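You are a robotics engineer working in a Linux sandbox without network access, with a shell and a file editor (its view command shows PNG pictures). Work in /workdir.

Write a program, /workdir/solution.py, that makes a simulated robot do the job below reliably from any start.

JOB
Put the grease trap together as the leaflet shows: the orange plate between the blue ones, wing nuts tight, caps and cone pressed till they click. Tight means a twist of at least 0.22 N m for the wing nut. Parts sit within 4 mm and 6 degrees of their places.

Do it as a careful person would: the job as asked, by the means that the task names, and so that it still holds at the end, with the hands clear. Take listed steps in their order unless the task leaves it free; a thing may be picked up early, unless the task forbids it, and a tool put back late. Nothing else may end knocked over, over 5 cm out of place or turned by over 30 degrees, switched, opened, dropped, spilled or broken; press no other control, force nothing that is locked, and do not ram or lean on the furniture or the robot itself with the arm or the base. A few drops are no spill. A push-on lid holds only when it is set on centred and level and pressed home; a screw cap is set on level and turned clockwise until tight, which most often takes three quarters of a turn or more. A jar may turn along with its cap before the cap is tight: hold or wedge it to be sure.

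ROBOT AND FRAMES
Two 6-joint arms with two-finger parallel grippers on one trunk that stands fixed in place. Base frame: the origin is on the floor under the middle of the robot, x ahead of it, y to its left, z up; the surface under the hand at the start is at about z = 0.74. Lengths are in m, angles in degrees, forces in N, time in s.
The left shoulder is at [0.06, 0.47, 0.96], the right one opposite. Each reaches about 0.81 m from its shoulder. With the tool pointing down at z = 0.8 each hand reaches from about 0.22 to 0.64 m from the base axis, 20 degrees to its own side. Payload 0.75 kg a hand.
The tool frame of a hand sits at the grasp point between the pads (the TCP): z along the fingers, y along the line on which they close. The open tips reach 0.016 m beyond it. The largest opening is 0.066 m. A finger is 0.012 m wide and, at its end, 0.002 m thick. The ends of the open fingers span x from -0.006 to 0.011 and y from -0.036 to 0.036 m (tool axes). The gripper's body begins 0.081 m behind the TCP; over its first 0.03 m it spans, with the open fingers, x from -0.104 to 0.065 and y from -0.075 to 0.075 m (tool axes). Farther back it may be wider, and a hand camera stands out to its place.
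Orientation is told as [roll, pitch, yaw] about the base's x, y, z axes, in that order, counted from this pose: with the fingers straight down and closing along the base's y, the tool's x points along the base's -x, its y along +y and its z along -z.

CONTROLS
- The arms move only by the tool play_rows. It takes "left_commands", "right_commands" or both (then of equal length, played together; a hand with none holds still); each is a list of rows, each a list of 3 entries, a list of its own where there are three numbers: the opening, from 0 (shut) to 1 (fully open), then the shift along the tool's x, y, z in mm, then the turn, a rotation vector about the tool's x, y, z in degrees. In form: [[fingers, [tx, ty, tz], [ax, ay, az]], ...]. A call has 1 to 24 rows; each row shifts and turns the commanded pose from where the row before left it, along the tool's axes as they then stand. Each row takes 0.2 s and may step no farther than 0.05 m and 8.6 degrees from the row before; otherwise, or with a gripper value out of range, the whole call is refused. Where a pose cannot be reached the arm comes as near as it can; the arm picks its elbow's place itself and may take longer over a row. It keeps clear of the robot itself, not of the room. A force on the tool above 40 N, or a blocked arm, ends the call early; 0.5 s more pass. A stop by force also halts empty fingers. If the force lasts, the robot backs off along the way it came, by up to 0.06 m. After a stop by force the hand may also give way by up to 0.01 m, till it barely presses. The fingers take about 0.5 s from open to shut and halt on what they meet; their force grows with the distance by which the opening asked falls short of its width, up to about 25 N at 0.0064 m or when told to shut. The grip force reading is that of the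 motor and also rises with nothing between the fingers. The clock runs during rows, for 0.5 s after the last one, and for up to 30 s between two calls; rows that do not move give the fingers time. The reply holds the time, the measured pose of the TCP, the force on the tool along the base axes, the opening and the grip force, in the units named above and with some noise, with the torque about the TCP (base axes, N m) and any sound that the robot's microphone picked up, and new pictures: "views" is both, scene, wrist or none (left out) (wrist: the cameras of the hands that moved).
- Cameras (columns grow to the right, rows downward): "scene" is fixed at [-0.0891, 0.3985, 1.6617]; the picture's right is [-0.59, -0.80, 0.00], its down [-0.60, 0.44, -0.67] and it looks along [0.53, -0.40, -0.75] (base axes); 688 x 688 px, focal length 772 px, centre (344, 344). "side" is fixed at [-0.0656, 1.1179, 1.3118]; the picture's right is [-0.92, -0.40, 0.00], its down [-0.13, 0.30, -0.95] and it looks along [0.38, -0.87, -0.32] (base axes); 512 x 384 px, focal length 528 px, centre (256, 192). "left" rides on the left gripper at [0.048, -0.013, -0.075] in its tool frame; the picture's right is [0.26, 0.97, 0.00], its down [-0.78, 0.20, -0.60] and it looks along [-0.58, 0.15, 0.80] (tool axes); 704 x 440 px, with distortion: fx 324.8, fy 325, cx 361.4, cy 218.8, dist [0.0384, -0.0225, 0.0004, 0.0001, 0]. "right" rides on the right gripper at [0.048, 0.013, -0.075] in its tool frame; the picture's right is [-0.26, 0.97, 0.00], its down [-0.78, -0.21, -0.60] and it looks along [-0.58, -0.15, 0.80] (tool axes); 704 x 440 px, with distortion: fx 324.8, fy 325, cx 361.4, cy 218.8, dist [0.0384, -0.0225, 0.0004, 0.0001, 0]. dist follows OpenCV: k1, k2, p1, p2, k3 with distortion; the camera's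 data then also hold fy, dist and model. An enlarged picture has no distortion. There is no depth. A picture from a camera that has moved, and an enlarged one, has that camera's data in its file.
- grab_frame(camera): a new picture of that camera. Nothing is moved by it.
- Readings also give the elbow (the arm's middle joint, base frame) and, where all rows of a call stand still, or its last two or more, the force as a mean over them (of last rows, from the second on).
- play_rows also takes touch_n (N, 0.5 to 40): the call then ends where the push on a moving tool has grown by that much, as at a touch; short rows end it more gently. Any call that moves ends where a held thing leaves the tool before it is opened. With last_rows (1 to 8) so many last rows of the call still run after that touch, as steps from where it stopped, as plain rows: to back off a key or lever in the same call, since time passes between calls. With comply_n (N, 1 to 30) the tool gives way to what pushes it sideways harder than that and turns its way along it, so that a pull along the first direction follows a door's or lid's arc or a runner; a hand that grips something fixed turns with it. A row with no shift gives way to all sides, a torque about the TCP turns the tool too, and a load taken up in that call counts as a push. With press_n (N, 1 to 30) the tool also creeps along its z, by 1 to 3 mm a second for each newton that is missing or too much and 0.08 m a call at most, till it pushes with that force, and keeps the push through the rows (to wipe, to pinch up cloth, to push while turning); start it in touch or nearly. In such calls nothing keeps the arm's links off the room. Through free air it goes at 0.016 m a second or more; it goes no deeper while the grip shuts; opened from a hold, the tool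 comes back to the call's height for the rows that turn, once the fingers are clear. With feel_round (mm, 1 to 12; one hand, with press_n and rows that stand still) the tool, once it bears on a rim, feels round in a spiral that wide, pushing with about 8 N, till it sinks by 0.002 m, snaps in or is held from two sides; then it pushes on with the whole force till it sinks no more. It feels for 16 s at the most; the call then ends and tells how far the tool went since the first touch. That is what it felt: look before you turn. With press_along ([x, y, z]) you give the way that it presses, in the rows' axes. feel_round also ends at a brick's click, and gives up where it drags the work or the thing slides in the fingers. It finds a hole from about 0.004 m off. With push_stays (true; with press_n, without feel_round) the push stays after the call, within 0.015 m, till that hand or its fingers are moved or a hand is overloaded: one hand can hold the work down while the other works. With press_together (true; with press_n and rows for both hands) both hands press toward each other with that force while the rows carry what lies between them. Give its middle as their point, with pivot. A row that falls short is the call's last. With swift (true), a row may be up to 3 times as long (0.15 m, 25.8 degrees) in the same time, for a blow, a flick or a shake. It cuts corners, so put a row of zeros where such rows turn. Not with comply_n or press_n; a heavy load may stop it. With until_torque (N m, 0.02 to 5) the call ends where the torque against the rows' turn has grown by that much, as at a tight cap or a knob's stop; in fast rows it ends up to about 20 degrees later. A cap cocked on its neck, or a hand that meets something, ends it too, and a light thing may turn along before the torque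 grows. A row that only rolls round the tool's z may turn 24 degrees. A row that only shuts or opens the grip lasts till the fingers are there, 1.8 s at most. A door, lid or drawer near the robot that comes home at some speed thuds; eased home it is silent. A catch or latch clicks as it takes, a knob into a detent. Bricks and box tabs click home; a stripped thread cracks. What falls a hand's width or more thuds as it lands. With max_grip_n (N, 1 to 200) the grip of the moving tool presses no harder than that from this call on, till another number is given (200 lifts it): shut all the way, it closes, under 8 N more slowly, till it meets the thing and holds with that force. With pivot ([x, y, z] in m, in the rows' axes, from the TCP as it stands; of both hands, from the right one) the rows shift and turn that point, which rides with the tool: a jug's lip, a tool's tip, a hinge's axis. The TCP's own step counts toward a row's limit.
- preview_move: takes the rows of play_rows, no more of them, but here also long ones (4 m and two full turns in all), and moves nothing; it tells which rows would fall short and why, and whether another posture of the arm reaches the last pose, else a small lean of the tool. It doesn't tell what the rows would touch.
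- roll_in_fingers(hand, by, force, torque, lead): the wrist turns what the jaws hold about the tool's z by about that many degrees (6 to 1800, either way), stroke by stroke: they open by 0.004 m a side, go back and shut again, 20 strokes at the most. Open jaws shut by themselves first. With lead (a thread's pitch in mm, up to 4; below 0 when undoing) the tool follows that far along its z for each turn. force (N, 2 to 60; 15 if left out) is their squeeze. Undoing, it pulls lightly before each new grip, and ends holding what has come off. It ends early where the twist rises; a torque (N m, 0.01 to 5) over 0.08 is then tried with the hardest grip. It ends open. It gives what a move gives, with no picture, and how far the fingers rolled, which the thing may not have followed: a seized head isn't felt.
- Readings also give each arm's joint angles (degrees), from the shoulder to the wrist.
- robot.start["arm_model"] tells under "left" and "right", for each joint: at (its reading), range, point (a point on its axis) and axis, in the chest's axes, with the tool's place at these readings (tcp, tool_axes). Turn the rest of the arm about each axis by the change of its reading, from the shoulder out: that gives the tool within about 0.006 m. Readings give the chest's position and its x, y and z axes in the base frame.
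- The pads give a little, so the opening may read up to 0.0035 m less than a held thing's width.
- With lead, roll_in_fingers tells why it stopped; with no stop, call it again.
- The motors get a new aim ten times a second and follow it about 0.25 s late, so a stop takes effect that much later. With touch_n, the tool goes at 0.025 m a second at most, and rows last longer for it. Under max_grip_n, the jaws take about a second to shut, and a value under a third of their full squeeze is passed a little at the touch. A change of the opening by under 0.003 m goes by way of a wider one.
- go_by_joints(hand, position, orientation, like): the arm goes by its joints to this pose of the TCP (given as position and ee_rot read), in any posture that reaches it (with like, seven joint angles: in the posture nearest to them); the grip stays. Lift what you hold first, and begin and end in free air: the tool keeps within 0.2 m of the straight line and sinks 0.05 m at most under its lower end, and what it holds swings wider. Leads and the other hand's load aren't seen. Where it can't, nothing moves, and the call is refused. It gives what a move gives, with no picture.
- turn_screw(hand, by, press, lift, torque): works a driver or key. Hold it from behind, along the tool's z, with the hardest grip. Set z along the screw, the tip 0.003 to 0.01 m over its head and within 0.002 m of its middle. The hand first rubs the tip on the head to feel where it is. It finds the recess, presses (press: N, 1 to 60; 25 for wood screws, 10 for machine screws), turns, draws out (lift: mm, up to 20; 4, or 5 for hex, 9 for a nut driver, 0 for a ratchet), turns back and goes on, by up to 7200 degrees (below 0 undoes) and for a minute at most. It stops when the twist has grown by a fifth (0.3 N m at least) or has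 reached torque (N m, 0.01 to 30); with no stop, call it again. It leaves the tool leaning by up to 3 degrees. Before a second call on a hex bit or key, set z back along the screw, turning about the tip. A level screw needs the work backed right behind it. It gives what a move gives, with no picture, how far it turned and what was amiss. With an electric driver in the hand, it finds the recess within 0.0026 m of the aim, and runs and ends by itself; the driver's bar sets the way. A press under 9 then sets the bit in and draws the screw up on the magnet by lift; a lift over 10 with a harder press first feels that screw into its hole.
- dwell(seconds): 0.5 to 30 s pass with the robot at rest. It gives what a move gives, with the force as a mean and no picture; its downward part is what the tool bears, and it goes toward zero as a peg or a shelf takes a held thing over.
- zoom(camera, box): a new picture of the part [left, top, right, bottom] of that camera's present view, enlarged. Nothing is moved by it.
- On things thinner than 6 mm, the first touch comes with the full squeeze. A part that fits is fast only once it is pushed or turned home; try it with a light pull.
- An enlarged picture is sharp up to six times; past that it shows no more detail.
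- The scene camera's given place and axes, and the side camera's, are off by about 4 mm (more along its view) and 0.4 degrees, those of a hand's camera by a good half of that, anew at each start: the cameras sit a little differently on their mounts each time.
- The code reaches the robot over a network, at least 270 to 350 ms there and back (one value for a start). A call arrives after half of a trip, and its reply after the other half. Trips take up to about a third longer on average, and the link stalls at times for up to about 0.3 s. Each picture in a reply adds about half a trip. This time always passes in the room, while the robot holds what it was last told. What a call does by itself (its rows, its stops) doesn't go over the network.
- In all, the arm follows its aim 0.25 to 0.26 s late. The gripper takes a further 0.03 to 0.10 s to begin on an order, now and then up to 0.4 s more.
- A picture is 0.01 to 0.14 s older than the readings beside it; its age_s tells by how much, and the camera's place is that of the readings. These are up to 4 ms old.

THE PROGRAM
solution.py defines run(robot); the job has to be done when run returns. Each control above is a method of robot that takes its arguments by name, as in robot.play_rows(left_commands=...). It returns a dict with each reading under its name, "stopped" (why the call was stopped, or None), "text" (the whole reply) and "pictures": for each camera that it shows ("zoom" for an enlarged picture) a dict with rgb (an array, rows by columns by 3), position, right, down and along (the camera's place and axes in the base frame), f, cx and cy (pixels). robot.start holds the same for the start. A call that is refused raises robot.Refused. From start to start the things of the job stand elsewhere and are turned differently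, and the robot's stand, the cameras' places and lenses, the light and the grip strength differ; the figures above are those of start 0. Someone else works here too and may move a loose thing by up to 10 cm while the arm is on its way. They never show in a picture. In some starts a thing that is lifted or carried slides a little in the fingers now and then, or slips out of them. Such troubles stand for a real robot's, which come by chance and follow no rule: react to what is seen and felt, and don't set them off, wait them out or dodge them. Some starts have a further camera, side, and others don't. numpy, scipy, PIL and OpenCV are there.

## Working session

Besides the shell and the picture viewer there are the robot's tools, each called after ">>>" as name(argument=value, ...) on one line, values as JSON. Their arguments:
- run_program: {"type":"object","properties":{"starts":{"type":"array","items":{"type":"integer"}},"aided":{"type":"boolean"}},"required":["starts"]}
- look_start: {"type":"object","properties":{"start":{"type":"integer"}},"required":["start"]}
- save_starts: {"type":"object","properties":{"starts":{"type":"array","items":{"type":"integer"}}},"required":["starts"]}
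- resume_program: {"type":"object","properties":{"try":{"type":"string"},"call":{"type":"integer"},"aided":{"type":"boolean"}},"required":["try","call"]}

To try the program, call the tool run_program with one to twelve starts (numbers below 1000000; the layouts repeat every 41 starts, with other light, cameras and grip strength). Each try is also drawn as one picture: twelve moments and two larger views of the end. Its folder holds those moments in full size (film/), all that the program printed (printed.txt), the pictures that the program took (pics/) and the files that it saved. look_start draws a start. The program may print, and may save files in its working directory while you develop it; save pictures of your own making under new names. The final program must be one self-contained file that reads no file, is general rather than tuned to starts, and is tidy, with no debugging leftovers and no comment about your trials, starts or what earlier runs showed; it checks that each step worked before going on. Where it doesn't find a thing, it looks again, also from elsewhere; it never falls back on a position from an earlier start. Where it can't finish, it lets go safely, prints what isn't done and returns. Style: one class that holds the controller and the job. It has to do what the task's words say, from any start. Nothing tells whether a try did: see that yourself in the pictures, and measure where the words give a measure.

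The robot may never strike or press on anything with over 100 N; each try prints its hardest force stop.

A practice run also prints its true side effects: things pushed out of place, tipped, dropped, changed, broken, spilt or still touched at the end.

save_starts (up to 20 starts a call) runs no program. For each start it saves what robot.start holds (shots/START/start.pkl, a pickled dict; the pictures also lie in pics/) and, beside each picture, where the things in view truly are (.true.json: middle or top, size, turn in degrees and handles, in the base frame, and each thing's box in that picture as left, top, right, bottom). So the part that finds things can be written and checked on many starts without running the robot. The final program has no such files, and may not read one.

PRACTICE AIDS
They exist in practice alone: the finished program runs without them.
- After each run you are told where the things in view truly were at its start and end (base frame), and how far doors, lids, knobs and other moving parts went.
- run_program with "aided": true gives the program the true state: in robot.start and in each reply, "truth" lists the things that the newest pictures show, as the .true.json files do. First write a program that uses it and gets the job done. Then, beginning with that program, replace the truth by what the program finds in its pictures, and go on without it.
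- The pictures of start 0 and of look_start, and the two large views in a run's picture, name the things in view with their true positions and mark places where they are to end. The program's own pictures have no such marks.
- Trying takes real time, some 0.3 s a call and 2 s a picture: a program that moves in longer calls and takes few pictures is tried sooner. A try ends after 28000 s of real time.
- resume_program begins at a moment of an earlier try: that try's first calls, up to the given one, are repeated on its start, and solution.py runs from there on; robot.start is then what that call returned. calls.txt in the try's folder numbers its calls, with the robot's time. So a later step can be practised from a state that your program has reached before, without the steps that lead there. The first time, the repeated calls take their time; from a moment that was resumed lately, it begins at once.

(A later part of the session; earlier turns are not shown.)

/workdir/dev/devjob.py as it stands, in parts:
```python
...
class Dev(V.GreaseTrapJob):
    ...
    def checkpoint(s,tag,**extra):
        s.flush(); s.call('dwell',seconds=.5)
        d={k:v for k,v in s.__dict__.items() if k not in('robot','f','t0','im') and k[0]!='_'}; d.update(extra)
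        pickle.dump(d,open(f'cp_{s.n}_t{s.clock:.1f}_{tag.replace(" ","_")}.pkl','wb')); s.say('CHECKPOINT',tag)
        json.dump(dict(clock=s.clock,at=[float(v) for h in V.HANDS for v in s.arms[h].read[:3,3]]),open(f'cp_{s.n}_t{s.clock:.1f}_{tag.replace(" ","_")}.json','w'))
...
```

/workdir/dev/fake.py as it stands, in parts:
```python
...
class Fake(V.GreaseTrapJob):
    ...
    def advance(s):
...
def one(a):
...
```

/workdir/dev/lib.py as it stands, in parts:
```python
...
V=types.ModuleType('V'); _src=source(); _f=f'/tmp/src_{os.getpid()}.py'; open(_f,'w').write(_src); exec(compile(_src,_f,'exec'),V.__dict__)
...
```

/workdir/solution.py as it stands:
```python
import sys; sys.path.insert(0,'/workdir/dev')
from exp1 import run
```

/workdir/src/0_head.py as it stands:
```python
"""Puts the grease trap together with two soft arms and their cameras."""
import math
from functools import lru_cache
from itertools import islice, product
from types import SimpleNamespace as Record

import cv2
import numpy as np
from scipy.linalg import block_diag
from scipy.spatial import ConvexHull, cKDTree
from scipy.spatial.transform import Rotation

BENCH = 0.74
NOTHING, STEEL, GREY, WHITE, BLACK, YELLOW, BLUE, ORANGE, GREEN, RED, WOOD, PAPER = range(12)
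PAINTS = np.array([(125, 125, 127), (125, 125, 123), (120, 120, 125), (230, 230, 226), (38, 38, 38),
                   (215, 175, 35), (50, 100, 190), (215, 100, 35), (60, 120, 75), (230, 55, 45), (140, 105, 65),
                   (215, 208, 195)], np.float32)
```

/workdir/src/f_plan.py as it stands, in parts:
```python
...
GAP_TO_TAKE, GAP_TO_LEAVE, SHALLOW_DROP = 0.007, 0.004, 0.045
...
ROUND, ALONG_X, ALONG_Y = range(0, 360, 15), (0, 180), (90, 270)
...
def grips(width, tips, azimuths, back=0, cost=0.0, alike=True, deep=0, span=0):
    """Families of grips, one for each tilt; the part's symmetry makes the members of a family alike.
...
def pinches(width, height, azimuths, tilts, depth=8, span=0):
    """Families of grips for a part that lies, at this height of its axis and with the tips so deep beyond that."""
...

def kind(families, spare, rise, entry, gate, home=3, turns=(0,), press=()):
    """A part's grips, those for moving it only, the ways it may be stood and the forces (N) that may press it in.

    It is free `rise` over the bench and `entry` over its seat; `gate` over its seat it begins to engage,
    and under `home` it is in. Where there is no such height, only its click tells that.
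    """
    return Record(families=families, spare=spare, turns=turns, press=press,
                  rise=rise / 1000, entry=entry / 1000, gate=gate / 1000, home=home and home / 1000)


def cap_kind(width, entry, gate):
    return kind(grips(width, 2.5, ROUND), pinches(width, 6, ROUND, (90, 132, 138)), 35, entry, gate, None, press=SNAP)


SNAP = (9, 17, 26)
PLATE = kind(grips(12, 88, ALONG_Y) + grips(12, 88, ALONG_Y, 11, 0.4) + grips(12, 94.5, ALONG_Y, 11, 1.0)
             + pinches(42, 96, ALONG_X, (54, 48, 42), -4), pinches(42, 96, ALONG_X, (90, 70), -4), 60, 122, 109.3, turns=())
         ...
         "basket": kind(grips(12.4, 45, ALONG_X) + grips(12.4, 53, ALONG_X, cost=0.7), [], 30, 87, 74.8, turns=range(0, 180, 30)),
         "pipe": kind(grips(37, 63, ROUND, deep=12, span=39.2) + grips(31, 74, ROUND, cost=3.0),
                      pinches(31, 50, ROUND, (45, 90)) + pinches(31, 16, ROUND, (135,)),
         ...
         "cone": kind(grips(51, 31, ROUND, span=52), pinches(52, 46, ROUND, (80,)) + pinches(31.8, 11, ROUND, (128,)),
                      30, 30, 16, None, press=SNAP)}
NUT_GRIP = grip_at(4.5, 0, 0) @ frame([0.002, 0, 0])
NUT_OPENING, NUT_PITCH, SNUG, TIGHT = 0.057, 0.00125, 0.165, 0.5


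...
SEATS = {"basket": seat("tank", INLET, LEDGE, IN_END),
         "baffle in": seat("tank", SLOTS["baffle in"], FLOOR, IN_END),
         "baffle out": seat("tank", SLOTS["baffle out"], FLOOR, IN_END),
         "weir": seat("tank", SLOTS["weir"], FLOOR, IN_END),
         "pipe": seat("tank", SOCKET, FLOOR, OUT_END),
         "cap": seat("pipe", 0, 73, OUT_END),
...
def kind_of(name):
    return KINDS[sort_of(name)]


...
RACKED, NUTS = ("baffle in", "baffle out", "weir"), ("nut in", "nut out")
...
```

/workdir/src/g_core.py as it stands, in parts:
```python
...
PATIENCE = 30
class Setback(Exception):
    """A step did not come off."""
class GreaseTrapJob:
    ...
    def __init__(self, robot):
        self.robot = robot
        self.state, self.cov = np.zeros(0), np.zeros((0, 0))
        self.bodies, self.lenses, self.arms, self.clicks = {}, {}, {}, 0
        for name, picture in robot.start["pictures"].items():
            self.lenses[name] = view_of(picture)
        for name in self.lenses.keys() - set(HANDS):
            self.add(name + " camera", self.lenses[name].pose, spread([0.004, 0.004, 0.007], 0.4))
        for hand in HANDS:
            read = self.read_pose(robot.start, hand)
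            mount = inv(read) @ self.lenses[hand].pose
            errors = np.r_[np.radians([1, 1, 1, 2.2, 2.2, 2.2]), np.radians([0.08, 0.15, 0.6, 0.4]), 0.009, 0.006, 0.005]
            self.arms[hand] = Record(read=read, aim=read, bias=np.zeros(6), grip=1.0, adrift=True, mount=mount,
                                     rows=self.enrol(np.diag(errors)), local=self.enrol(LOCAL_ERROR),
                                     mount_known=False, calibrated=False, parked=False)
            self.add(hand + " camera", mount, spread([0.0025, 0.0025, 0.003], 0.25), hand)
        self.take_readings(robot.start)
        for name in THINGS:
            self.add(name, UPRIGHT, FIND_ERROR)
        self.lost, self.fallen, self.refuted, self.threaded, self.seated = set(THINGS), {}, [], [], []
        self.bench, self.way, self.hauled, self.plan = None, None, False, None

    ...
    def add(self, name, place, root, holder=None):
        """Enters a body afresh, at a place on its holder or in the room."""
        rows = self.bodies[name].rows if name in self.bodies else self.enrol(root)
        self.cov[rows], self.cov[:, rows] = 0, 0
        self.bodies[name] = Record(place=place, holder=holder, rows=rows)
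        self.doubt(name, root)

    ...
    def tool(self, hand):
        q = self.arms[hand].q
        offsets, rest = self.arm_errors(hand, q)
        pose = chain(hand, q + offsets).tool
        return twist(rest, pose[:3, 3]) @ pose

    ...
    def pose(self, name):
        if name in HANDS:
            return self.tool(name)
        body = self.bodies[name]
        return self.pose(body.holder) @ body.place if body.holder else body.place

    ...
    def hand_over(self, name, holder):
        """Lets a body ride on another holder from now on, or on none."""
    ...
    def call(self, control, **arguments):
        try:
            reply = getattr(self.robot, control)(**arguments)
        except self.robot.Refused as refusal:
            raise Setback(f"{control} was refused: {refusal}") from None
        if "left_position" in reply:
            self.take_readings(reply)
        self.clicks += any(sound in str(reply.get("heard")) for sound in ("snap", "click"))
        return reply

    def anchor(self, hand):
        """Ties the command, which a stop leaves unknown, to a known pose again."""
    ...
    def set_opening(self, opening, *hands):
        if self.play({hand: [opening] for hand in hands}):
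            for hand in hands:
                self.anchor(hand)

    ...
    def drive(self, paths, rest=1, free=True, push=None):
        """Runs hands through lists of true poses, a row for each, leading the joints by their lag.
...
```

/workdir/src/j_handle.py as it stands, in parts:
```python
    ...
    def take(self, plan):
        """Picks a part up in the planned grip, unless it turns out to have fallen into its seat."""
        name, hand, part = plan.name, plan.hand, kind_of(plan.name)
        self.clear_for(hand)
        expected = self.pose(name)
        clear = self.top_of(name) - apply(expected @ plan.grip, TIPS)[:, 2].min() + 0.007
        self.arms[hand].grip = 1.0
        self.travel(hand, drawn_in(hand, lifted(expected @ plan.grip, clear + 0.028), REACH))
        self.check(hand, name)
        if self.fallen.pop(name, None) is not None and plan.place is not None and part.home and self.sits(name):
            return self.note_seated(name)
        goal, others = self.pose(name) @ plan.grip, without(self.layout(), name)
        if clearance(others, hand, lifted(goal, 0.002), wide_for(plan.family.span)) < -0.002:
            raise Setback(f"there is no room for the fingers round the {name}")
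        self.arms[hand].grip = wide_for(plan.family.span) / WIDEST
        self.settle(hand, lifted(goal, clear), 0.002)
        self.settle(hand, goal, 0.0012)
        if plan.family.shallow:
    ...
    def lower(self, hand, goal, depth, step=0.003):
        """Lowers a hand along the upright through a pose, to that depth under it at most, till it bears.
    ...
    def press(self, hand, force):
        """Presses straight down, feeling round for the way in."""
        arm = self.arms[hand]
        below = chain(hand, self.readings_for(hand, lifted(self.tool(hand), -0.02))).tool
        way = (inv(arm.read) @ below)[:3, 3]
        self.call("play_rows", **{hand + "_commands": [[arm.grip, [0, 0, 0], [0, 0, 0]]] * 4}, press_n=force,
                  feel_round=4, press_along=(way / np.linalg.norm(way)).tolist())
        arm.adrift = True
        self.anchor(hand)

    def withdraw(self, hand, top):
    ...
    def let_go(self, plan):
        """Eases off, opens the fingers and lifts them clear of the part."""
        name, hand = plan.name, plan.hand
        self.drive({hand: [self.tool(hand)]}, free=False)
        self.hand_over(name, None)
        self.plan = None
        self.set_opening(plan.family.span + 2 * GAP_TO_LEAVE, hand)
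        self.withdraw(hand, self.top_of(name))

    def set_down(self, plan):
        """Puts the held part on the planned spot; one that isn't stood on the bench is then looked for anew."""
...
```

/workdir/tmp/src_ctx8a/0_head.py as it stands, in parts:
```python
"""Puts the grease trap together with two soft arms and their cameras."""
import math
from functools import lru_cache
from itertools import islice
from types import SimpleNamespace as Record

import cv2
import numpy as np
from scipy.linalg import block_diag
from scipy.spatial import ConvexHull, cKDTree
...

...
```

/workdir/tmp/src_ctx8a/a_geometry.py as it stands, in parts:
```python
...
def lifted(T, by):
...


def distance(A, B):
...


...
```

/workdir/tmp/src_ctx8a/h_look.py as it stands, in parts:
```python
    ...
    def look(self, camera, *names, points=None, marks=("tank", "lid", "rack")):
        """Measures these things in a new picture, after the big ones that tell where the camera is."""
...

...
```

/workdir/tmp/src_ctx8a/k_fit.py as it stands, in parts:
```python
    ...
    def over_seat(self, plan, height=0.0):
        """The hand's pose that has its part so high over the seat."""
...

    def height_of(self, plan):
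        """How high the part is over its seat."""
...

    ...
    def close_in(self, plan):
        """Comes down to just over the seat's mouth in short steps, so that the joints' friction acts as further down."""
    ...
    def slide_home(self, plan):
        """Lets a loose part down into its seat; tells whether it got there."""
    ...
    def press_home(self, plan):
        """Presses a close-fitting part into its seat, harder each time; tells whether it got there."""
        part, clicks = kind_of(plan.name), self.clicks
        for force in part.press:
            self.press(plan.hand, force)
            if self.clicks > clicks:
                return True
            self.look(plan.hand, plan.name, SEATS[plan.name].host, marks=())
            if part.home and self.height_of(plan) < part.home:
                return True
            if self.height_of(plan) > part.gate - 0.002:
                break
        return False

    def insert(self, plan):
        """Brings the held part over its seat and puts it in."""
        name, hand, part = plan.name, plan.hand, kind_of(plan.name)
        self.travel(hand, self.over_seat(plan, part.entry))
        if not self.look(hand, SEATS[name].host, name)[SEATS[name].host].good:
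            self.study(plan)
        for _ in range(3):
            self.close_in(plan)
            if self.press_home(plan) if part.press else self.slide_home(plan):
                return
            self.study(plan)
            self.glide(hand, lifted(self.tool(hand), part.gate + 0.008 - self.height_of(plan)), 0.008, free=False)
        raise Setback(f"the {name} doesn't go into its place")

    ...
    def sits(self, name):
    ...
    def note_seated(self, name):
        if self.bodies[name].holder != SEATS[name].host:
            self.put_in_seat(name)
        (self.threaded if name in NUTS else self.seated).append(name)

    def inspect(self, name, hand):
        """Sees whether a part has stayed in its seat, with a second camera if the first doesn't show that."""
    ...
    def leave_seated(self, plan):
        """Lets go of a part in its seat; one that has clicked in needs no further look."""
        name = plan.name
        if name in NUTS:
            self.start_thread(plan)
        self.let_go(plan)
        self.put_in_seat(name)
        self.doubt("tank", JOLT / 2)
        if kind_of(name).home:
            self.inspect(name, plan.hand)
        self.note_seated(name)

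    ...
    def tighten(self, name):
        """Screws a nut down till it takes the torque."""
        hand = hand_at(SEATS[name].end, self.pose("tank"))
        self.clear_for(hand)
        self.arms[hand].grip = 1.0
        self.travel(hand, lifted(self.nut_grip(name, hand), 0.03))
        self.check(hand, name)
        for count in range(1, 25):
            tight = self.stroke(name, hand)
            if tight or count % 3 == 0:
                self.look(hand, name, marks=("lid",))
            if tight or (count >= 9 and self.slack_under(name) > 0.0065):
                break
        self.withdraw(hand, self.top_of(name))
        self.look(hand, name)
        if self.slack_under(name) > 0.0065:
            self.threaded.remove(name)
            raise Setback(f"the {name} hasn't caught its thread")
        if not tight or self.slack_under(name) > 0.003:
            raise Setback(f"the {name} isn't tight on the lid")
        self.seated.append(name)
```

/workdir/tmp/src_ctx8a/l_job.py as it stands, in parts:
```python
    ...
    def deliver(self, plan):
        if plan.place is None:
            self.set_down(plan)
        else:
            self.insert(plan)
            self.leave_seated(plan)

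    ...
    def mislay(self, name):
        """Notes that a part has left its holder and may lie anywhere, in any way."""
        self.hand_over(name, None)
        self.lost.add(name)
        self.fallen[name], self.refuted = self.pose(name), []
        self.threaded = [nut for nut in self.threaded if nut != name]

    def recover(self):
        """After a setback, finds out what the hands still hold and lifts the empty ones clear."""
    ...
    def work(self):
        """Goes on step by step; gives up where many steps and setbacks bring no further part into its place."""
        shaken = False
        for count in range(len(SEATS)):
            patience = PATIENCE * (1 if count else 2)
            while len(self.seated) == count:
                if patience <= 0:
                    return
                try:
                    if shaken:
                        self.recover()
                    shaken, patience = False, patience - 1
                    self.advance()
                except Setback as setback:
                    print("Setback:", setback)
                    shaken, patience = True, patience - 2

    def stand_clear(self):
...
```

```bash
cd /workdir && grep -E "TAKE|opening 0|!!" runs/033_start19/log.txt | cut -c1-160 | paste - - | cut -c1-200 | head -60; grep -n "push" src/*.py dev/*.py | cut -c1-160; cat dev/devjob.py; cat dev/sol_main.py
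```

```text
[2 t0 r5] TAKE cone right tilt 0 cost 0.0	[13 t24 r27]  opening 0 [50.8]
[29 t69 r86] TAKE cone right tilt 35 cost 2.1	[36 t87 r103]  opening 0 [50.9]
[53 t120 r146] TAKE cone right tilt 0 cost 0.0	[60 t135 r159]  opening 0 [49.4]
[73 t176 r218] TAKE cone right tilt 49 cost 4.1	[80 t196 r236]  opening 0 [50.5]
[97 t231 r288] TAKE cone right tilt 0 cost 0.0	[107 t253 r309]  opening 0 [50.9]
[111 t262 r324]   !! play_rows None {'heard': 'thud'}	[121 t293 r376] TAKE cone right tilt 49 cost 3.6
[127 t313 r397]  opening 0 [50.9]	[143 t346 r455] TAKE cone right tilt 0 cost 0.0
[149 t363 r470]  opening 0 [50.7]	[164 t391 r517] TAKE cap right tilt 0 cost 0.3
[171 t411 r536]  opening 0 [39.3]	[179 t433 r565] TAKE cap right tilt 0 cost 0.0
[186 t445 r577]  opening 0 [39.5]	[192 t457 r595] TAKE cap right tilt 0 cost 0.0
[197 t465 r604]  opening 0 [39.3]	[201 t474 r615]   !! play_rows None {'heard': 'thud'}
[203 t477 r619] TAKE cap right tilt 0 cost 0.3	[209 t488 r630]  opening 0 [39.7]
[224 t519 r675] TAKE nut out right tilt 0 cost 0.0	[230 t532 r688]  opening 0 [17.8]
[237 t548 r714] TAKE nut out right tilt 0 cost 0.0	[242 t557 r725]  opening 0 [17.9]
[248 t569 r742] TAKE nut out right tilt 0 cost 0.0	[253 t578 r752]  opening 0 [17.7]
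[257 t587 r765]   !! play_rows None {'heard': 'thud'}	[259 t590 r769] TAKE nut out right tilt 0 cost 0.0
[264 t599 r779]  opening 0 [17.9]	[278 t624 r814] TAKE basket left tilt 10 cost 0.6
[288 t650 r840]  opening 0 [10.9]	[295 t667 r869] TAKE basket left tilt 0 cost 0.0
[304 t682 r885]  opening 0 [11.1]	[310 t694 r902] TAKE basket left tilt 0 cost 0.0
[315 t702 r914]  opening 0 [11.0]	[319 t711 r928]   !! play_rows None {'heard': 'thud'}
[321 t714 r932] TAKE basket left tilt 10 cost 0.6	[326 t723 r944]  opening 0 [11.3]
[341 t751 r993] TAKE pipe right tilt 0 cost 0.0	[352 t777 r1020]  opening 0 [34.9]
[366 t813 r1074] TAKE pipe right tilt 49 cost 3.3	[375 t832 r1095]  opening 0 [34.5]
[391 t859 r1139] TAKE pipe right tilt 0 cost 0.0	[397 t876 r1157]  opening 0 [34.4]
[411 t909 r1207] TAKE pipe right tilt 4 cost 1.2	[417 t922 r1222]  opening 0 [30.7]
[437 t964 r1289] TAKE pipe right tilt 45 cost 4.2	[444 t982 r1309]  opening 0 [32.0]
[460 t1017 r1365] TAKE pipe right tilt 0 cost 0.0	[465 t1031 r1379]  opening 0 [33.8]
[469 t1040 r1397]   !! play_rows None {'heard': 'thud'}	[479 t1065 r1442] TAKE pipe right tilt 4 cost 2.1
[485 t1078 r1457]  opening 0 [29.8]	[508 t1132 r1551] TAKE pipe right tilt 49 cost 3.4
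[515 t1149 r1569]  opening 0 [34.9]	[533 t1191 r1647] TAKE pipe right tilt 0 cost 0.0
[540 t1209 r1665]  opening 0 [34.1]	
src/g_core.py:209:    def drive(self, paths, rest=1, free=True, push=None):
src/g_core.py:212:        In free air it learns that lag anew. `push` is a force (N) for the hands to exert on the way.
src/g_core.py:223:                if push is not None:
src/g_core.py:224:                    lead = lead + np.degrees(jacobian(chain(hand, q))[:3].T @ push / STIFFNESS)
src/k_fit.py:122:        """Gives the held nut its first turn, with a light push."""
dev/exp1.py:19:    def push(s,h,goal,step,most):
dev/exp1.py:50:            s.say('PUSH',tag); ok=s.push(h,V.shifted(s.tool(h),off),.0015,.012); s.tell('pushed',n,h)
dev/exp1.py:60:            s.push(h,s.tool(h),.0015,.012); s.glide(h,V.lifted(goal,.02)); s.set_opening(.066,h); s.glide(h,V.lifted(goal,.035)); s.look(h,n); s.
dev/fake.py:26:    def drive(s,paths,rest=1,free=True,push=None):
from lib import *
KNOWN=('stopped','text','clock','pictures','truth','taken','chest')
class Dev(V.GreaseTrapJob):
    def __init__(s,robot,state=None):
        s.f=open('log.txt','w',buffering=1); s.n=0; s.npic=0; s.t0=time.time(); s.truth=[]; s.im=None; s.clock=0
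        if robot.start.get('clock',0)>0:
            here=np.r_[robot.start['left_position'],robot.start['right_position'],robot.start['left_joint angles'],robot.start['right_joint angles']] if 0 else np.r_[robot.start['left_position'],robot.start['right_position']]
            c=[(json.load(open(f)),f[:-5]+'.pkl') for f in sorted(glob.glob('/workdir/runs/*/cp_*.json'))][::-1]
            state=min(c,key=lambda x:round(np.abs(np.array(x[0]['at'])-here).sum()+abs(x[0]['clock']-robot.start['clock'])*.00002,4))[1]
            s.way,s.hauled,s.plan,s.threaded,s.clicks=None,False,None,[],0; print('resuming',state)
        if state:
            s.robot=robot; s.__dict__.update(pickle.load(open(state,'rb'))); s.take_readings(robot.start) if 'left_position' in robot.start else None
        else: super().__init__(robot)
    def say(s,*a): print(f'[{s.n} t{s.clock:.0f} r{time.time()-s.t0:.0f}]',*a,file=s.f)
    def checkpoint(s,tag,**extra):
        s.flush(); s.call('dwell',seconds=.5)
        d={k:v for k,v in s.__dict__.items() if k not in('robot','f','t0','im') and k[0]!='_'}; d.update(extra)
        pickle.dump(d,open(f'cp_{s.n}_t{s.clock:.1f}_{tag.replace(" ","_")}.pkl','wb')); s.say('CHECKPOINT',tag)
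        json.dump(dict(clock=s.clock,at=[float(v) for h in V.HANDS for v in s.arms[h].read[:3,3]]),open(f'cp_{s.n}_t{s.clock:.1f}_{tag.replace(" ","_")}.json','w'))
    def call(s,control,**a):
        s.n+=1
        r=super().call(control,**a); s.clock=r.get('clock',s.clock)
        if r.get('truth') and control in('zoom','grab_frame'): s.truth=r['truth']
        odd={k:v for k,v in r.items() if not k.startswith(('left_','right_','left joints','right joints')+KNOWN) and 'times' not in k}
        odd={k:v for k,v in odd.items() if 'joints allow' not in k and 'stops so far' not in k}
        if odd or r['stopped']: s.say('  !!',control,r['stopped'],odd)
        return r
    def flush(s):
        if s.im is not None:
            cv2.imwrite(s.imname,s.im,[1,88]); s.im=None; v=s._view
            pickle.dump(dict(name=s.imname,png=cv2.imencode('.png',v.rgb)[1],blind=cv2.imencode('.png',v.blind)[1],f=v.f,centre=v.centre,pose=v.pose,layout=s._layout,fits=s._fits),open('views.pkl','ab'))
    def picture(s,camera,points=None):
        s.flush(); s.npic+=1; s.imname=f'v{s.npic:03d}_{camera}.jpg'
        v=super().picture(camera,points); s.im=v.rgb[:,:,::-1].copy()
        e=cv2.morphologyEx(v.blind,cv2.MORPH_GRADIENT,np.ones((2,2),np.uint8))>0; s.im[e]=(255,0,255)
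        s.say('picture',s.imname); s._view=v; s._layout=s.layout(); s._fits={}; return v
    def measure(s,view,camera,name,slack=None):
        f=super().measure(view,camera,name,slack)
        if s.im is not None: view.pose=s.pose(camera+' camera'); s._layout=s.layout(); s._fits[name]=f.match
        if f.count>=12:
            t=''
            if name not in V.HANDS:
                P=s.pose(name); sh=V.shape_of(name); c=V.apply(P,(sh.low+sh.high)/2)
                c_=[x for x in s.truth if NAMES.get(x['name'])==name.split()[0]]
                if c_:
                    x=min(c_,key=lambda x:np.linalg.norm(x['centre']-c)); t=f"| est-true {(c-x['centre'])*1000} yaw {V.wrap(V.heading(P)-x['yaw'],180):.0f} lean {V.lean_of(P):.1f}/{x['tilt']}"
                if s.im is not None:
                    view.pose=s.pose(camera+' camera'); draw(view,sh,P,[(V.shape_of(n),p) for n,p in V.without(s.layout(),name).items()],im=s.im,col=(0,255,255) if f.good else (0,0,255))
            s.say(f'   {name:10s} {"ok " if f.good else "BAD"} m{f.match:.2f} n{f.count} s{f.surprise:.0f} step {f.step[:3]*1000} {np.degrees(f.step[3:])}',t)
        return f
    def drive(s,paths,**k):
        super().drive(paths,**k)
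        for h,p in paths.items():
            d=V.difference(s.tool(h),p[-1]); a=s.arms[h]
            s.say(f' drive {h[0]} {len(p):2d} to {p[-1][:3,3].round(3)} miss {d[:3]*1000} {np.degrees(d[3:]).round(1)} F {a.load[:3]} op {a.opening*1000:.1f}',k if k else '')
    def set_opening(s,o,*hands):
        super().set_opening(o,*hands); s.say(' opening',round(o*1000,1),[round(s.arms[h].opening*1000,1) for h in hands])
    def survey_by_truth(s):
        sys.path.insert(0,'/workdir/tmp'); import lays
        t=[x for x in s.robot.start['truth']]; best=min(range(41),key=lambda st:sum(min(np.linalg.norm(np.subtract(x['centre'],y['centre'])) for y in lays.D[st]) for x in t))
        L=lays.layout(best)
        for n,T in L.items(): s.add(n,T,V.spread([.003,.003,.0003],[.05,.05,1.5]))
        s.lost=set()
        xt,yt=L['tank'][:2,3]; s.bench=np.array([[xt-.29,yt-.70],[xt+.12,yt+.70]])
    def confirm(s,view,camera,name,figure,guess):
        s.say('  confirm',name,camera,guess[:3,3].round(3),round(V.heading(guess)))
        r=super().confirm(view,camera,name,figure,guess); s.say('  ->',r); return r
    def report(s):
        t=[x for x in s.robot.start.get('truth',[])]+list(s.truth)
        for n,P in s.layout().items():
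            sh=V.shape_of(n); c=V.apply(P,sh.middle); c_=[x for x in t if NAMES.get(x['name'])==n.split()[0]]
            x=min(c_,key=lambda x:np.linalg.norm(x['centre']-c)) if c_ else None
            s.say(f'REPORT {n:10s}',P[:3,3].round(3),round(V.heading(P)),'' if x is None else f"est-true {(c-x['centre'])*1000} yaw {V.wrap(V.heading(P)-x['yaw']):.0f}")
        s.say('bench',s.bench.round(3).tolist(),'expected',(s.pose('tank')[:2,3]+np.array([[-.29,-.7],[.075,.7]])).round(3).tolist())
    def set_down(s,p): s.say('SET DOWN',p.name,p.hand,p.goal[:3,3].round(3)); super().set_down(p)
    def press(s,h,f): super().press(h,f); s.say('PRESS',f,'height',round(s.height_of(s.plan)*1000,1),'clicks',s.clicks,s.arms[h].load)
    def tighten(s,n): s.checkpoint('tighten '+n); s.say('TIGHTEN',n); super().tighten(n)
    def play(s,aims,rest=0,**o):
        r=super().play(aims,rest,**o)
        if 'until_torque' in o or rest==3:
            for h in aims: a=s.arms[h]; s.say(f' stroke q6 {a.q[5]:.1f} twist {s.twist_of(h):.2f} T {a.load[3:]} F {a.load[:3]} op {a.opening*1000:.1f} z {s.tool(h)[2,3]:.4f}')
        return r
    def take(s,p): s.say('TAKE',p.name,p.hand,'tilt',round(180-V.lean_of(p.goal@p.grip)),f'cost {p.cost:.1f}'); super().take(p)
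    def haul(s,p): s.checkpoint('haul'); s.say('HAUL',p.way[-1][:3,3]); super().haul(p)
    def insert(s,p): s.say('INSERT',p.name); super().insert(p); s.say('RESTS',round(s.height_of(p)*1000,1))
    def find_lost(s): s.say('FIND',s.lost); super().find_lost()
    def advance(s):
        n=(len(s.seated),s.bench is None,s.hauled)
        try: super().advance()
        except V.Setback as e: s.say('SETBACK',e); s.checkpoint('setback'); raise
        if (len(s.seated),s.bench is None,s.hauled)!=n: s.checkpoint(s.seated[-1] if s.seated else 'hauled' if s.hauled else 'surveyed')
    def recover(s):
        s.say('RECOVER')
        try: super().recover()
        except V.Setback as e: s.say('SETBACK in recover',e); raise
import sys; sys.path.insert(0,'/workdir/dev')
from devjob import *
def run(robot):
    J=Dev(robot)
    try: J.run()
    finally: J.flush()
```

```bash
cd /workdir && cat dev/fake.py; cat dev/build.py; cat tmp/sum.sh
```

```text
"""Kinematic stand-in for the robot: tests the planning and the job logic offline."""
import sys; sys.path.insert(0,'/workdir/dev'); sys.path.insert(0,'/workdir/tmp')
from lib import *
import lays
class Rob:
    class Refused(Exception): pass
class Fake(V.GreaseTrapJob):
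    def __init__(s,st,seed=0,nudge=0.,slip=0.):
        r=Rob(); r.start=pickle.load(open(f'/workdir/shots/{st}/start.pkl','rb'))
        s.rng=np.random.default_rng(seed*1000+st); s.t=0; s.calls=0; s.log=[]; s.W=lays.layout(st); s.on={n:None for n in s.W}
        for n in V.RACKED: s.put(n,s.W[n],'rack')
        xt,yt=s.W['tank'][:2,3]; s.B=np.array([[xt-.29,yt-.70],[xt+.12,yt+.70]]); s.nudge,s.slip=nudge,slip; s.warned=set(); s.tag=f'{st}_{seed}'; s.turns={}
        super().__init__(r)
        for a in s.arms.values(): a.mount_known=True
    def put(s,n,T,on=None): s.W[n]=V.inv(s.true(on))@T if on else T; s.on[n]=on
    def true(s,n):
        if n in V.HANDS: return s.tool(n)
        return s.true(s.on[n])@s.W[n] if s.on[n] else s.W[n]
    def truths(s): return {n:s.true(n) for n in s.W}
    def say(s,*a): s.log.append(' '.join(map(str,a)))
    def warn(s,w):
        if w not in s.warned: s.warned.add(w); s.say('<<'+w+'>>')
    def call(s,c,**a): s.t+=1; s.calls+=1; return {}
    def anchor(s,h): pass
    def go(s,h,T): s.note_pose(h,T); s.arms[h].aim=T
    def drive(s,paths,rest=1,free=True,push=None):
        n=max(map(len,paths.values())); s.t+=(n+rest)*.2+1.0*(n//24+1); s.calls+=n//24+1
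        for k in range(n):
            for h,p in paths.items():
                T=p[min(k,len(p)-1)]; U=V.drawn_in(h,T)
                if V.distance(T,U)>.003: s.warn(f'reach {h} {s.doing} {V.distance(T,U)*1000:.0f}')
                s.go(h,U); a=s.arms[h]; held=[m for m in s.W if s.on[m]==h]
                if not held and not s.pinch: a.opening=a.grip*V.WIDEST
                if free and k%2==0 and not s.pinch:
                    L=V.without(s.truths(),*held,s.doing.split(':')[-1])
                    if V.clearance(L,h,U,a.opening)<-.002: s.warn(f'touch {h} {s.doing} '+str([m for m in L if V.clearance({m:L[m]},h,U,a.opening)<-.002][:3])+f' op{a.opening*1000:.0f}')
                    if n>6:
                        c=lambda h:np.vstack([V.surface(q,V.ConvexHull(q).simplices,.03) for q in s.robot_pieces(h)])
                        if V.distance(s.tool('left'),s.tool('right'))<.45 and k%4==0 and V.cKDTree(c('left')).query(c('right'))[0].min()<.015: s.warn(f'arms {s.doing}')
                if free and held and n>6 and s.rng.random()<s.slip/n:
                    s.drop(held[0]); a.opening=0; raise V.Setback('the held thing left the tool')
        if s.pinch: s.put('tank',V.level_pose([s.tool(h)[:3,3] for h in V.HANDS],[s.pinch[h] for h in V.HANDS]))
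    pinch=None; doing=''
    def scatter(s,n,at,lo,hi,rest=np.eye(4)):
        for k in range(400):
            a=s.rng.uniform(0,6.3); T=V.frame([*(at[:2,3]+s.rng.uniform(lo,hi+k*.0005)*np.array([np.cos(a),np.sin(a)])),V.BENCH],V.rz(V.heading(at)+s.rng.uniform(-20,20)))@rest
            p=V.apply(T,V.shape_of(n).cloud)
            if (p[:,:2]>s.B[0]+.01).all() and (p[:,:2]<s.B[1]+[.1,0]).all() and V.gap_to({m:U for m,U in s.truths().items() if m!=n and s.on[m]!=n},p,.01)>0 and not (np.abs(V.apply(V.inv(s.true('tank')),T[:3,3])[:2])<[.14,.08]).all()*(n!='tank'): return s.put(n,T)
    def drop(s,n):
        R=[np.eye(4)]+V.tumbled(n); k=1 if n in V.RACKED else 0 if n=='lid' else s.rng.integers(2) if n=='basket' else s.rng.integers(len(R)); s.say(f'*drop {n} {k}*'); s.scatter(n,s.true(n),0,.03,V.frame(axes=V.rz(s.rng.uniform(0,360)))@R[k])
    def set_opening(s,o,*hands):
        s.t+=1.6; s.calls+=1
        if o==0 and len(hands)==2: s.pinch={h:(V.inv(s.true('tank'))@s.tool(h))[:3,3] for h in hands}
        elif o: s.pinch=None
        for h in hands:
            a=s.arms[h]; a.grip=min(o/V.WIDEST,1); a.opening=min(o,V.WIDEST)
            if o==0 and s.pinch: a.opening=.0027
            if o==0 and not s.pinch and V.distance(s.true(s.p.name)@s.p.grip,s.tool(h))<.006: s.put(s.p.name,s.true(s.p.name),h); a.opening=s.p.family.width
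            for m in s.W:
                if o and s.on[m]==h:
                    s.put(m,V.lifted(s.true(m),-s.p.drop*(s.p.place is not None)),V.SEATS[m].host if s.p.place is not None else None)
                    if s.p.place is not None and m not in V.NUTS: s.W[m]=V.SEATS[m].places[0]
    def picture(s,camera,points=None): s.t+=.5; s.calls+=1; s.pics+=1
    pics=0
    def measure(s,view,camera,name,slack=None):
        T=s.true(name); ok=V.distance(T,s.pose(name))<.015
        b=s.bodies[name]
        if ok:
            T=T@V.twist(s.rng.standard_normal(6)*[.0003,.0003,.0001,.001,.001,.003],np.zeros(3))
            b.place=V.inv(s.pose(b.holder))@T if b.holder else T
        return V.Record(good=ok,count=200,match=.8 if ok else .05)
    def find_lost(s):
        for c in s.viewpoints(): break
        for n in sorted(s.lost,key=V.THINGS.index):
            h=s.on[n] if s.on[n] in s.W else None
            s.add(n,s.W[n] if h else s.true(n),V.FIND_ERROR,h)
        sought,s.lost=s.lost,set(); s.t+=5
        for n in sought:
            if n in s.fallen: s.examine(n)
    def survey(s): s.find_lost(); s.bench=s.B.copy(); s.t+=25
    def take(s,p):
        s.p=p; s.doing='take:'+p.name
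        if s.rng.random()<s.nudge and not s.on[p.name]: s.scatter(p.name,s.true(p.name),.05,.1); s.say(f'*nudge {p.name}*')
        s.say(f"{'' if p.place is not None else '>'}{p.name}:{p.hand[0]}{round(180-V.lean_of(p.goal@p.grip))}"); super().take(p)
    def deliver(s,p): s.doing='put:'+p.name; super().deliver(p)
    def haul(s,p):
        s.doing='haul:tank'
        if s.rng.random()<s.nudge: s.scatter('tank',s.true('tank'),.05,.1); s.say('*nudge tank*')
        s.say(f'HAUL{p.way[-1][:2,3].round(3)}@{s.t:.0f}'); super().haul(p)
    def lower(s,h,goal,depth,step=.003):
        to=-depth if depth==.011 else 0; n=int((s.tool(h)[2,3]-goal[2,3]-to)/step)+2
        s.go(h,V.lifted(goal,to)); s.t+=1.25*n; s.calls+=n; return to
    def press(s,h,f): s.go(h,s.over_seat(s.plan,.008*(s.plan.name in V.NUTS))); s.clicks+=1; s.t+=14
    def stroke(s,n,h):
        s.doing='turn:'+n; s.arms[h].grip=V.NUT_OPENING/V.WIDEST; s.settle(h,s.nut_grip(n,h)); s.t+=9; s.calls+=3; s.turns[n]=s.turns.get(n,0)+1
        s.put(n,V.lifted(s.true(n),-.0005)@V.frame(axes=V.rz(-170)),'tank'); s.measure(None,h,n); return s.turns[n]>=12
    def advance(s):
        try: super().advance()
        except V.Setback as e:
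            s.say(f'[{e}]')
            if 'left the tool' not in str(e) and 'not where' not in str(e):
                s.bad+=1
                if s.bad==1: pickle.dump({k:v for k,v in s.__dict__.items() if k not in('robot','lenses')},open(f'/workdir/tmp/fk/{s.tag}.pkl','wb'))
                if s.bad>2: raise RuntimeError('stop')
            raise
    bad=0
    def travel(s,h,goal): s.last=(h,s.tool(h),goal); super().travel(h,goal)
def one(a):
    import io,contextlib,traceback
    t0=time.time(); J=Fake(*a)
    with contextlib.redirect_stdout(io.StringIO()):
        try: J.run()
        except RuntimeError: pass
        except Exception: J.say(traceback.format_exc())
    ok=len(J.seated)==11
    print(f"{a[0]}/{a[1]} {'ok' if ok else 'FAIL'} t{J.t:.0f} c{J.calls} p{J.pics} cpu{time.time()-t0:.0f}",' '.join(J.log)[:900] if not ok or '-v' in sys.argv else ' '.join(l for l in J.log if l[0] in '<>[*H'),flush=True)
    return ok,J.t
if __name__=='__main__':
    from multiprocessing import Pool
    seed,nudge,slip=int(sys.argv[1]),float(sys.argv[2]),float(sys.argv[3]); sts=[int(x) for x in sys.argv[4:] if x!='-v'] or range(41)
    r=np.array(Pool(2).map(one,[(st,seed,nudge,slip) for st in sts],1)); print('ok',r[:,0].sum(),'of',len(r),'mean time',r[r[:,0]>0,1].mean())
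import sys; sys.path.insert(0,'/workdir/dev')
from lib import source
open('/workdir/solution.py','w').write(source())
#!/bin/bash
for r in "$@"; do echo "== $r"; grep -hE "CHECKPOINT|TAKE|INSERT|SET DOWN|HAUL|TIGHTEN|FIND|SETBACK|RECOVER|!!|RESTS|PRESS" /workdir/runs/$r/log.txt | grep -v "grown by" | cut -c1-${W:-150}; done
```

```bash
cd /workdir && cp -r src tmp/src_ctx9a && python - <<'EOF'
import re
def sub(f,a,b,n=1):
    s=open(f).read(); assert s.count(a)>=1,(f,a); assert n==0 or s.count(a)==n,(f,a,s.count(a)); open(f,'w').write(s.replace(a,b))
sub('src/0_head.py','import math\n','import math\nimport re\n')
f='src/f_plan.py'
sub(f,'''def kind(families, spare, rise, entry, gate, home=3, turns=(0,), press=()):
    """A part's grips, those for moving it only, the ways it may be stood and the forces (N) that may press it in.

    It is free `rise` over the bench and `entry` over its seat; `gate` over its seat it begins to engage,
    and under `home` it is in. Where there is no such height, only its click tells that.
    """
    return Record(families=families, spare=spare, turns=turns, press=press,
                  rise=rise / 1000, entry=entry / 1000, gate=gate / 1000, home=home and home / 1000)


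def cap_kind(width, entry, gate):
    return kind(grips(width, 2.5, ROUND), pinches(width, 6, ROUND, (90, 132, 138)), 35, entry, gate, None, press=SNAP)


SNAP = (9, 17, 26)
''','''def kind(families, spare, rise, entry, gate, home=3, turns=(0,), press=(), clicks=False):
    """A part's grips, those for moving it only, the ways it may be stood and the forces (N) that feel it in.

    It is free `rise` over the bench and `entry` over its seat; `gate` over its seat it begins to engage,
    and under `home` it is in, but for the click if it has one.
    """
    return Record(families=families, spare=spare, turns=turns, press=press, clicks=clicks,
                  rise=rise / 1000, entry=entry / 1000, gate=gate / 1000, home=home / 1000)


def cap_kind(width, entry, gate):
    return kind(grips(width, 3.5, ROUND), pinches(width, 6, ROUND, (90, 132, 138)), 35, entry, gate, 4.5,
                press=(9, 15), clicks=True)


''')
sub(f,'30, 30, 16, None, press=SNAP)}','30, 30, 16, 4.5, press=(9, 15), clicks=True)}')
sub(f,'grips(37, 63, ROUND, deep=12, span=39.2)','grips(35, 63, ROUND, deep=12, span=39.2)')
sub(f,'NUT_OPENING, NUT_PITCH, SNUG, TIGHT = 0.057, 0.00125, 0.165, 0.5','NUT_OPENING, NUT_PITCH, SNUG, TIGHT = 0.057, 0.00125, 0.165, 0.5\nPUSHES = (6, 10, 14, 18, 22, 26)')
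f='src/g_core.py'
sub(f,'self.bodies, self.lenses, self.arms, self.clicks = {}, {}, {}, 0','self.bodies, self.lenses, self.arms = {}, {}, {}')
sub(f,'''        self.lost, self.fallen, self.refuted, self.threaded, self.seated = set(THINGS), {}, [], [], []
''','''        self.lost, self.fallen, self.refuted = set(THINGS), {}, []
        self.threaded, self.clicked, self.seated = set(), set(), set()
''')
sub(f,'''        self.clicks += any(sound in str(reply.get("heard")) for sound in ("snap", "click"))
        return reply
''','''        for sound in re.findall("snap|click|pop", str(reply.get("heard"))):
            self.note_sound(sound)
        return reply

    def note_sound(self, sound):
        """A click is the held part going home; a pop is the one nearest to a hand coming loose again."""
        if sound == "pop" and self.clicked:
            name = min(self.clicked, key=lambda n: min(distance(self.pose(n), self.tool(hand)) for hand in HANDS))
            self.clicked.remove(name)
            self.seated.discard(name)
        elif sound != "pop" and self.plan and kind_of(self.plan.name).clicks:
            self.clicked.add(self.plan.name)
''')
f='src/j_handle.py'
sub(f,'plan.place is not None and part.home and self.sits(name)','plan.place is not None and not part.clicks and self.sits(name)')
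sub(f,'''        arm.adrift = True
        self.anchor(hand)
''','''        arm.adrift = True
''')
sub(f,'''        self.drive({hand: [self.tool(hand)]}, free=False)
        self.hand_over(name, None)
        self.plan = None
        self.set_opening(plan.family.span + 2 * GAP_TO_LEAVE, hand)
''','''        if not self.arms[hand].adrift:
            self.drive({hand: [self.tool(hand)]}, free=False)
        self.hand_over(name, None)
        self.plan = None
        self.set_opening(plan.family.span + 2 * GAP_TO_LEAVE, hand)
        self.anchor(hand)
''')
f='src/k_fit.py'
sub(f,'''        """Presses a close-fitting part into its seat, harder each time; tells whether it got there."""
        part, clicks = kind_of(plan.name), self.clicks
        for force in part.press:
            self.press(plan.hand, force)
            if self.clicks > clicks:
                return True
            self.look(plan.hand, plan.name, SEATS[plan.name].host, marks=())
            if part.home and self.height_of(plan) < part.home:
                return True
            if self.height_of(plan) > part.gate - 0.002:
                break
        return False
''','''        """Feels a close-fitting part into its seat, harder each time; tells whether it got there."""
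        part = kind_of(plan.name)
        for force in part.press:
            self.press(plan.hand, force)
            if plan.name in self.clicked:
                return True
            self.anchor(plan.hand)
            self.look(plan.hand, plan.name, SEATS[plan.name].host, marks=())
            if not part.home < self.height_of(plan) < part.gate - 0.002:
                break
        return self.height_of(plan) <= part.home

    def click_home(self, plan):
        """Lets a push-on part down on its collar and pushes, harder step by step; tells whether it got down."""
        name, hand = plan.name, plan.hand
        height = self.lower(hand, self.over_seat(plan), 0.002)
        if name not in self.clicked and height > kind_of(name).home and not self.press_home(plan):
            return False
        goal = lifted(self.tool(hand), -0.002)
        for force in PUSHES:
            if name not in self.clicked:
                self.drive({hand: [goal]}, rest=2, free=False, push=[0, 0, -force])
        return True
''')
sub(f,'''        for _ in range(3):
            self.close_in(plan)
            if self.press_home(plan) if part.press else self.slide_home(plan):
''','''        put_home = self.click_home if part.clicks else self.press_home if part.press else self.slide_home
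        for _ in range(3):
            self.close_in(plan)
            if put_home(plan):
''')
sub(f,'(self.threaded if name in NUTS else self.seated).append(name)','(self.threaded if name in NUTS else self.seated).add(name)')
sub(f,'''        """Lets go of a part in its seat; one that has clicked in needs no further look."""''','''        """Lets go of a part in its seat and makes sure that it stays there."""''')
sub(f,'''        if kind_of(name).home:
            self.inspect(name, plan.hand)
        self.note_seated(name)''','''        if name not in self.clicked:
            self.inspect(name, plan.hand)
            if kind_of(name).clicks:
                raise Setback(f"the {name} hasn't clicked in")
        self.note_seated(name)''')
sub(f,'self.seated.append(name)','self.seated.add(name)')
f='src/l_job.py'
sub(f,'''        if plan.place is None:
            self.set_down(plan)
''','''        if plan.name in self.clicked:
            self.leave_seated(plan)
        elif plan.place is None:
            self.set_down(plan)
''')
sub(f,'''        self.threaded = [nut for nut in self.threaded if nut != name]
''','''        self.threaded.discard(name)
''')
sub(f,'''        shaken = False
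        for count in range(len(SEATS)):
            patience = PATIENCE * (1 if count else 2)
            while len(self.seated) == count:
                if patience <= 0:
                    return
                try:
                    if shaken:
                        self.recover()
                    shaken, patience = False, patience - 1
                    self.advance()
                except Setback as setback:
                    print("Setback:", setback)
                    shaken, patience = True, patience - 2
''','''        shaken, most, patience = False, 0, 2 * PATIENCE
        while most < len(SEATS) and patience > 0:
            try:
                if shaken:
                    self.recover()
                shaken, patience = False, patience - 1
                self.advance()
            except Setback as setback:
                print("Setback:", setback)
                shaken, patience = True, patience - 2
            if len(self.seated) > most:
                most, patience = len(self.seated), PATIENCE
''')
f='dev/devjob.py'
sub(f,"s.way,s.hauled,s.plan,s.threaded,s.clicks=None,False,None,[],0;","s.way,s.hauled,s.plan=None,False,None;")
sub(f,"'clicks',s.clicks,","'clicked',s.clicked,")
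sub(f,"s.checkpoint(s.seated[-1] if s.seated","s.checkpoint([m for m in V.SEATS if m in s.seated][-1] if s.seated")
f='dev/fake.py'
sub(f,"s.clicks+=1; s.t+=14","s.t+=14")
sub(f,"        n=max(map(len,paths.values()));","        if push is not None: return s.note_sound('snap')\n        n=max(map(len,paths.values()));")
EOF
grep -n "\.home" src/*.py | cut -c1-170; cp dev/sol_main.py solution.py; OMP_NUM_THREADS=1 timeout 560 python dev/fake.py 0 0 0 0 1 2 3 4 5 6 7 8 9 10 11
```

```text
src/k_fit.py:43:        if self.height_of(plan) > part.home + 1.2 * plan.drop:
src/k_fit.py:45:        return self.height_of(plan) < part.home + 1.2 * plan.drop
src/k_fit.py:56:            if not part.home < self.height_of(plan) < part.gate - 0.002:
src/k_fit.py:58:        return self.height_of(plan) <= part.home
src/k_fit.py:64:        if name not in self.clicked and height > kind_of(name).home and not self.press_home(plan):
src/k_fit.py:93:        return np.linalg.norm(offset[:2, 3]) < 0.004 and offset[2, 3] < kind_of(name).home + 0.0005 and lean_of(offset) < 5.5
1/0 ok t1276 c584 p104 cpu73 >basket:l0 >pipe:r10 >cap:r10 >nut in:l20 >cone:r0 HAUL[0.39 0.02]@280
0/0 ok t1306 c600 p108 cpu77 >basket:l0 >pipe:r28 >cap:r20 >nut in:l0 >nut out:r10 >cone:r0 HAUL[0.39 0.02]@316
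2/0 ok t1320 c609 p108 cpu61 >basket:l10 >pipe:l49 >cap:r20 >nut in:l20 >nut out:r0 >cone:r0 HAUL[0.39 0.02]@308
3/0 ok t1326 c605 p108 cpu74 >basket:l0 >pipe:r35 >cap:r20 >nut in:l20 >nut out:r0 >cone:r0 HAUL[0.39 0.02]@319
4/0 ok t1376 c634 p112 cpu66 >basket:l0 >pipe:r35 >cap:r20 >nut in:l0 >nut out:r0 >cone:r0 >vent:r0 HAUL[0.39 0.02]@353
5/0 ok t1309 c607 p108 cpu70 >basket:l0 >pipe:r10 >cap:r20 >nut in:l0 >cone:r0 >nut out:r10 HAUL[0.39 0.02]@305
6/0 ok t1279 c588 p104 cpu62 >basket:l0 >cap:r20 >nut in:l20 >cone:r0 >nut out:r10 HAUL[0.42 0.02]@271
7/0 ok t1271 c583 p104 cpu59 >basket:l0 >cap:r10 >nut in:l20 >cone:r0 >nut out:r0 HAUL[0.39 0.02]@264
8/0 ok t1324 c606 p108 cpu60 >basket:l42 >pipe:r49 >cap:r28 >nut in:l45 >nut out:r20 >cone:r0 HAUL[ 0.42 -0.01]@329
9/0 ok t1317 c604 p108 cpu66 >basket:l0 >cap:r28 >nut in:l0 >nut out:r0 >cone:r0 >pipe:l42 HAUL[0.39 0.02]@311
10/0 ok t1282 c588 p104 cpu52 >cap:r20 >nut in:l0 >nut out:r45 >cone:r0 >vent:r0 HAUL[0.39 0.02]@274
11/0 ok t1362 c614 p108 cpu63 >basket:l0 >cap:r10 >nut in:l20 >cone:r0 >pipe:l45 >nut out:r20 HAUL[0.39 0.02]@357
ok 12.0 of 12 mean time 1312.3333333333335
```

```bash
cd /workdir && sed -i 's/r=np.array(Pool(2)/r=np.array(Pool(int(os.environ.get("P",2)))/; s/^import lays$/import lays,os/' dev/fake.py && (P=1 OMP_NUM_THREADS=1 nohup nice python dev/fake.py 1 0.12 0 $(seq 12 40) > tmp/fake_n1.txt 2>&1 &) ; sleep 1; echo started
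```

```text
started
```

>>> run_program(starts=[62,63], aided=false)

```text
start 62: the program ran to its end; ended at 604 s after 176 calls; force stops 0; side effects: none; picture: runs/034_start62/film.png
truly, at the start (base frame, m): baffle plate middle [0.622, 0.361, 0.801], turned -82.0 degrees; weir plate middle [0.614, 0.415, 0.801], turned -82.0 degrees; baffle plate middle [0.629, 0.306, 0.801], turned -82.0 degrees; scrap basket middle [0.405, 0.105, 0.774], turned 83.0 degrees; standpipe middle [0.495, 0.218, 0.782], turned -67.0 degrees; trap lid middle [0.527, -0.386, 0.756], turned -9.0 degrees; pipe cap middle [0.453, -0.014, 0.748], turned 56.0 degrees; wing nut middle [0.371, -0.001, 0.752], turned 8.0 degrees; wing nut middle [0.345, -0.084, 0.752], turned -52.0 degrees; inlet cone middle [0.437, -0.118, 0.768], turned 105.0 degrees; vent cap middle [0.509, -0.221, 0.749], turned 14.0 degrees; grease trap tank middle [0.585, 0.0, 0.808], turned -90.0 degrees
truly, at the end (base frame, m): baffle plate middle [0.622, 0.361, 0.801], turned -82.0 degrees; weir plate middle [0.614, 0.415, 0.801], turned -82.0 degrees; baffle plate middle [0.629, 0.306, 0.801], turned -82.0 degrees; scrap basket middle [0.405, 0.331, 0.774], turned 150.0 degrees; standpipe middle [0.365, -0.211, 0.782], turned -162.0 degrees; trap lid middle [0.527, -0.386, 0.756], turned -9.0 degrees; pipe cap middle [0.428, -0.227, 0.748], turned 128.0 degrees; wing nut middle [0.484, 0.291, 0.752], turned -60.0 degrees; wing nut middle [0.547, -0.268, 0.752], turned -151.0 degrees; inlet cone middle [0.437, -0.118, 0.768], turned 105.0 degrees; vent cap middle [0.509, -0.221, 0.749], turned 14.0 degrees
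Setback: the fingers missed the pipe
Setback: there is no room for the cone
Setback: there is no room for the cone
Setback: there is no room for the cone
Setback: there is no room for the cone
Setback: there is no room for the cone
Setback: there is no room for the cone
Setback: there is no room for the cone
Setback: there is no room for the cone
Setback: there is no room for the cone
Setback: there is no room for the cone
Setback: there is no room for the cone
Setback: there is no room for the cone
Setback: there is no room for the cone
Setback: there is no room for the cone
Setback: there is no room for the cone
Setback: there is no room for the cone
Not done: basket, baffle in, baffle out, weir, pipe, cap, lid, nut in, nut out, cone, vent

start 63: the program ran to its end; ended at 1543 s after 697 calls; force stops 0; side effects: none; picture: runs/034_start63/film.png
truly, at the start (base frame, m): baffle plate middle [0.573, 0.343, 0.801], turned -79.0 degrees; weir plate middle [0.563, 0.397, 0.801], turned -79.0 degrees; baffle plate middle [0.584, 0.289, 0.801], turned -79.0 degrees; scrap basket middle [0.392, 0.299, 0.774], turned 85.0 degrees; standpipe middle [0.319, -0.222, 0.782], turned 19.0 degrees; trap lid middle [0.477, -0.407, 0.756], turned -24.0 degrees; pipe cap middle [0.376, -0.048, 0.748], turned 105.0 degrees; wing nut middle [0.338, 0.037, 0.752], turned -125.0 degrees; wing nut middle [0.295, -0.073, 0.752], turned -102.0 degrees; inlet cone middle [0.384, -0.128, 0.768], turned 72.0 degrees; vent cap middle [0.304, -0.157, 0.749], turned -116.0 degrees; grease trap tank middle [0.535, 0.0, 0.808], turned -90.0 degrees
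truly, at the end (base frame, m): baffle plate middle [0.391, -0.033, 0.801], turned -92.0 degrees; weir plate middle [0.395, 0.017, 0.801], turned -92.0 degrees; baffle plate middle [0.396, 0.067, 0.801], turned -92.0 degrees; scrap basket middle [0.397, 0.117, 0.818], turned 88.0 degrees; standpipe middle [0.391, -0.076, 0.79], turned -113.0 degrees; trap lid middle [0.395, 0.021, 0.875], turned -92.0 degrees; pipe cap middle [0.391, -0.076, 0.83], turned -34.0 degrees; wing nut middle [0.399, 0.174, 0.876], turned -92.0 degrees; wing nut middle [0.389, -0.13, 0.876], turned -121.0 degrees; inlet cone middle [0.398, 0.114, 0.892], turned -14.0 degrees; vent cap middle [0.392, -0.077, 0.873], turned 87.0 degrees; slotted drying block middle [0.574, 0.34, 0.767], turned -78.0 degrees
Setback: the fingers missed the hub of the nut in
Setback: not where it was: tank
Setback: not where it was: nut in
The grease trap is put together.
```

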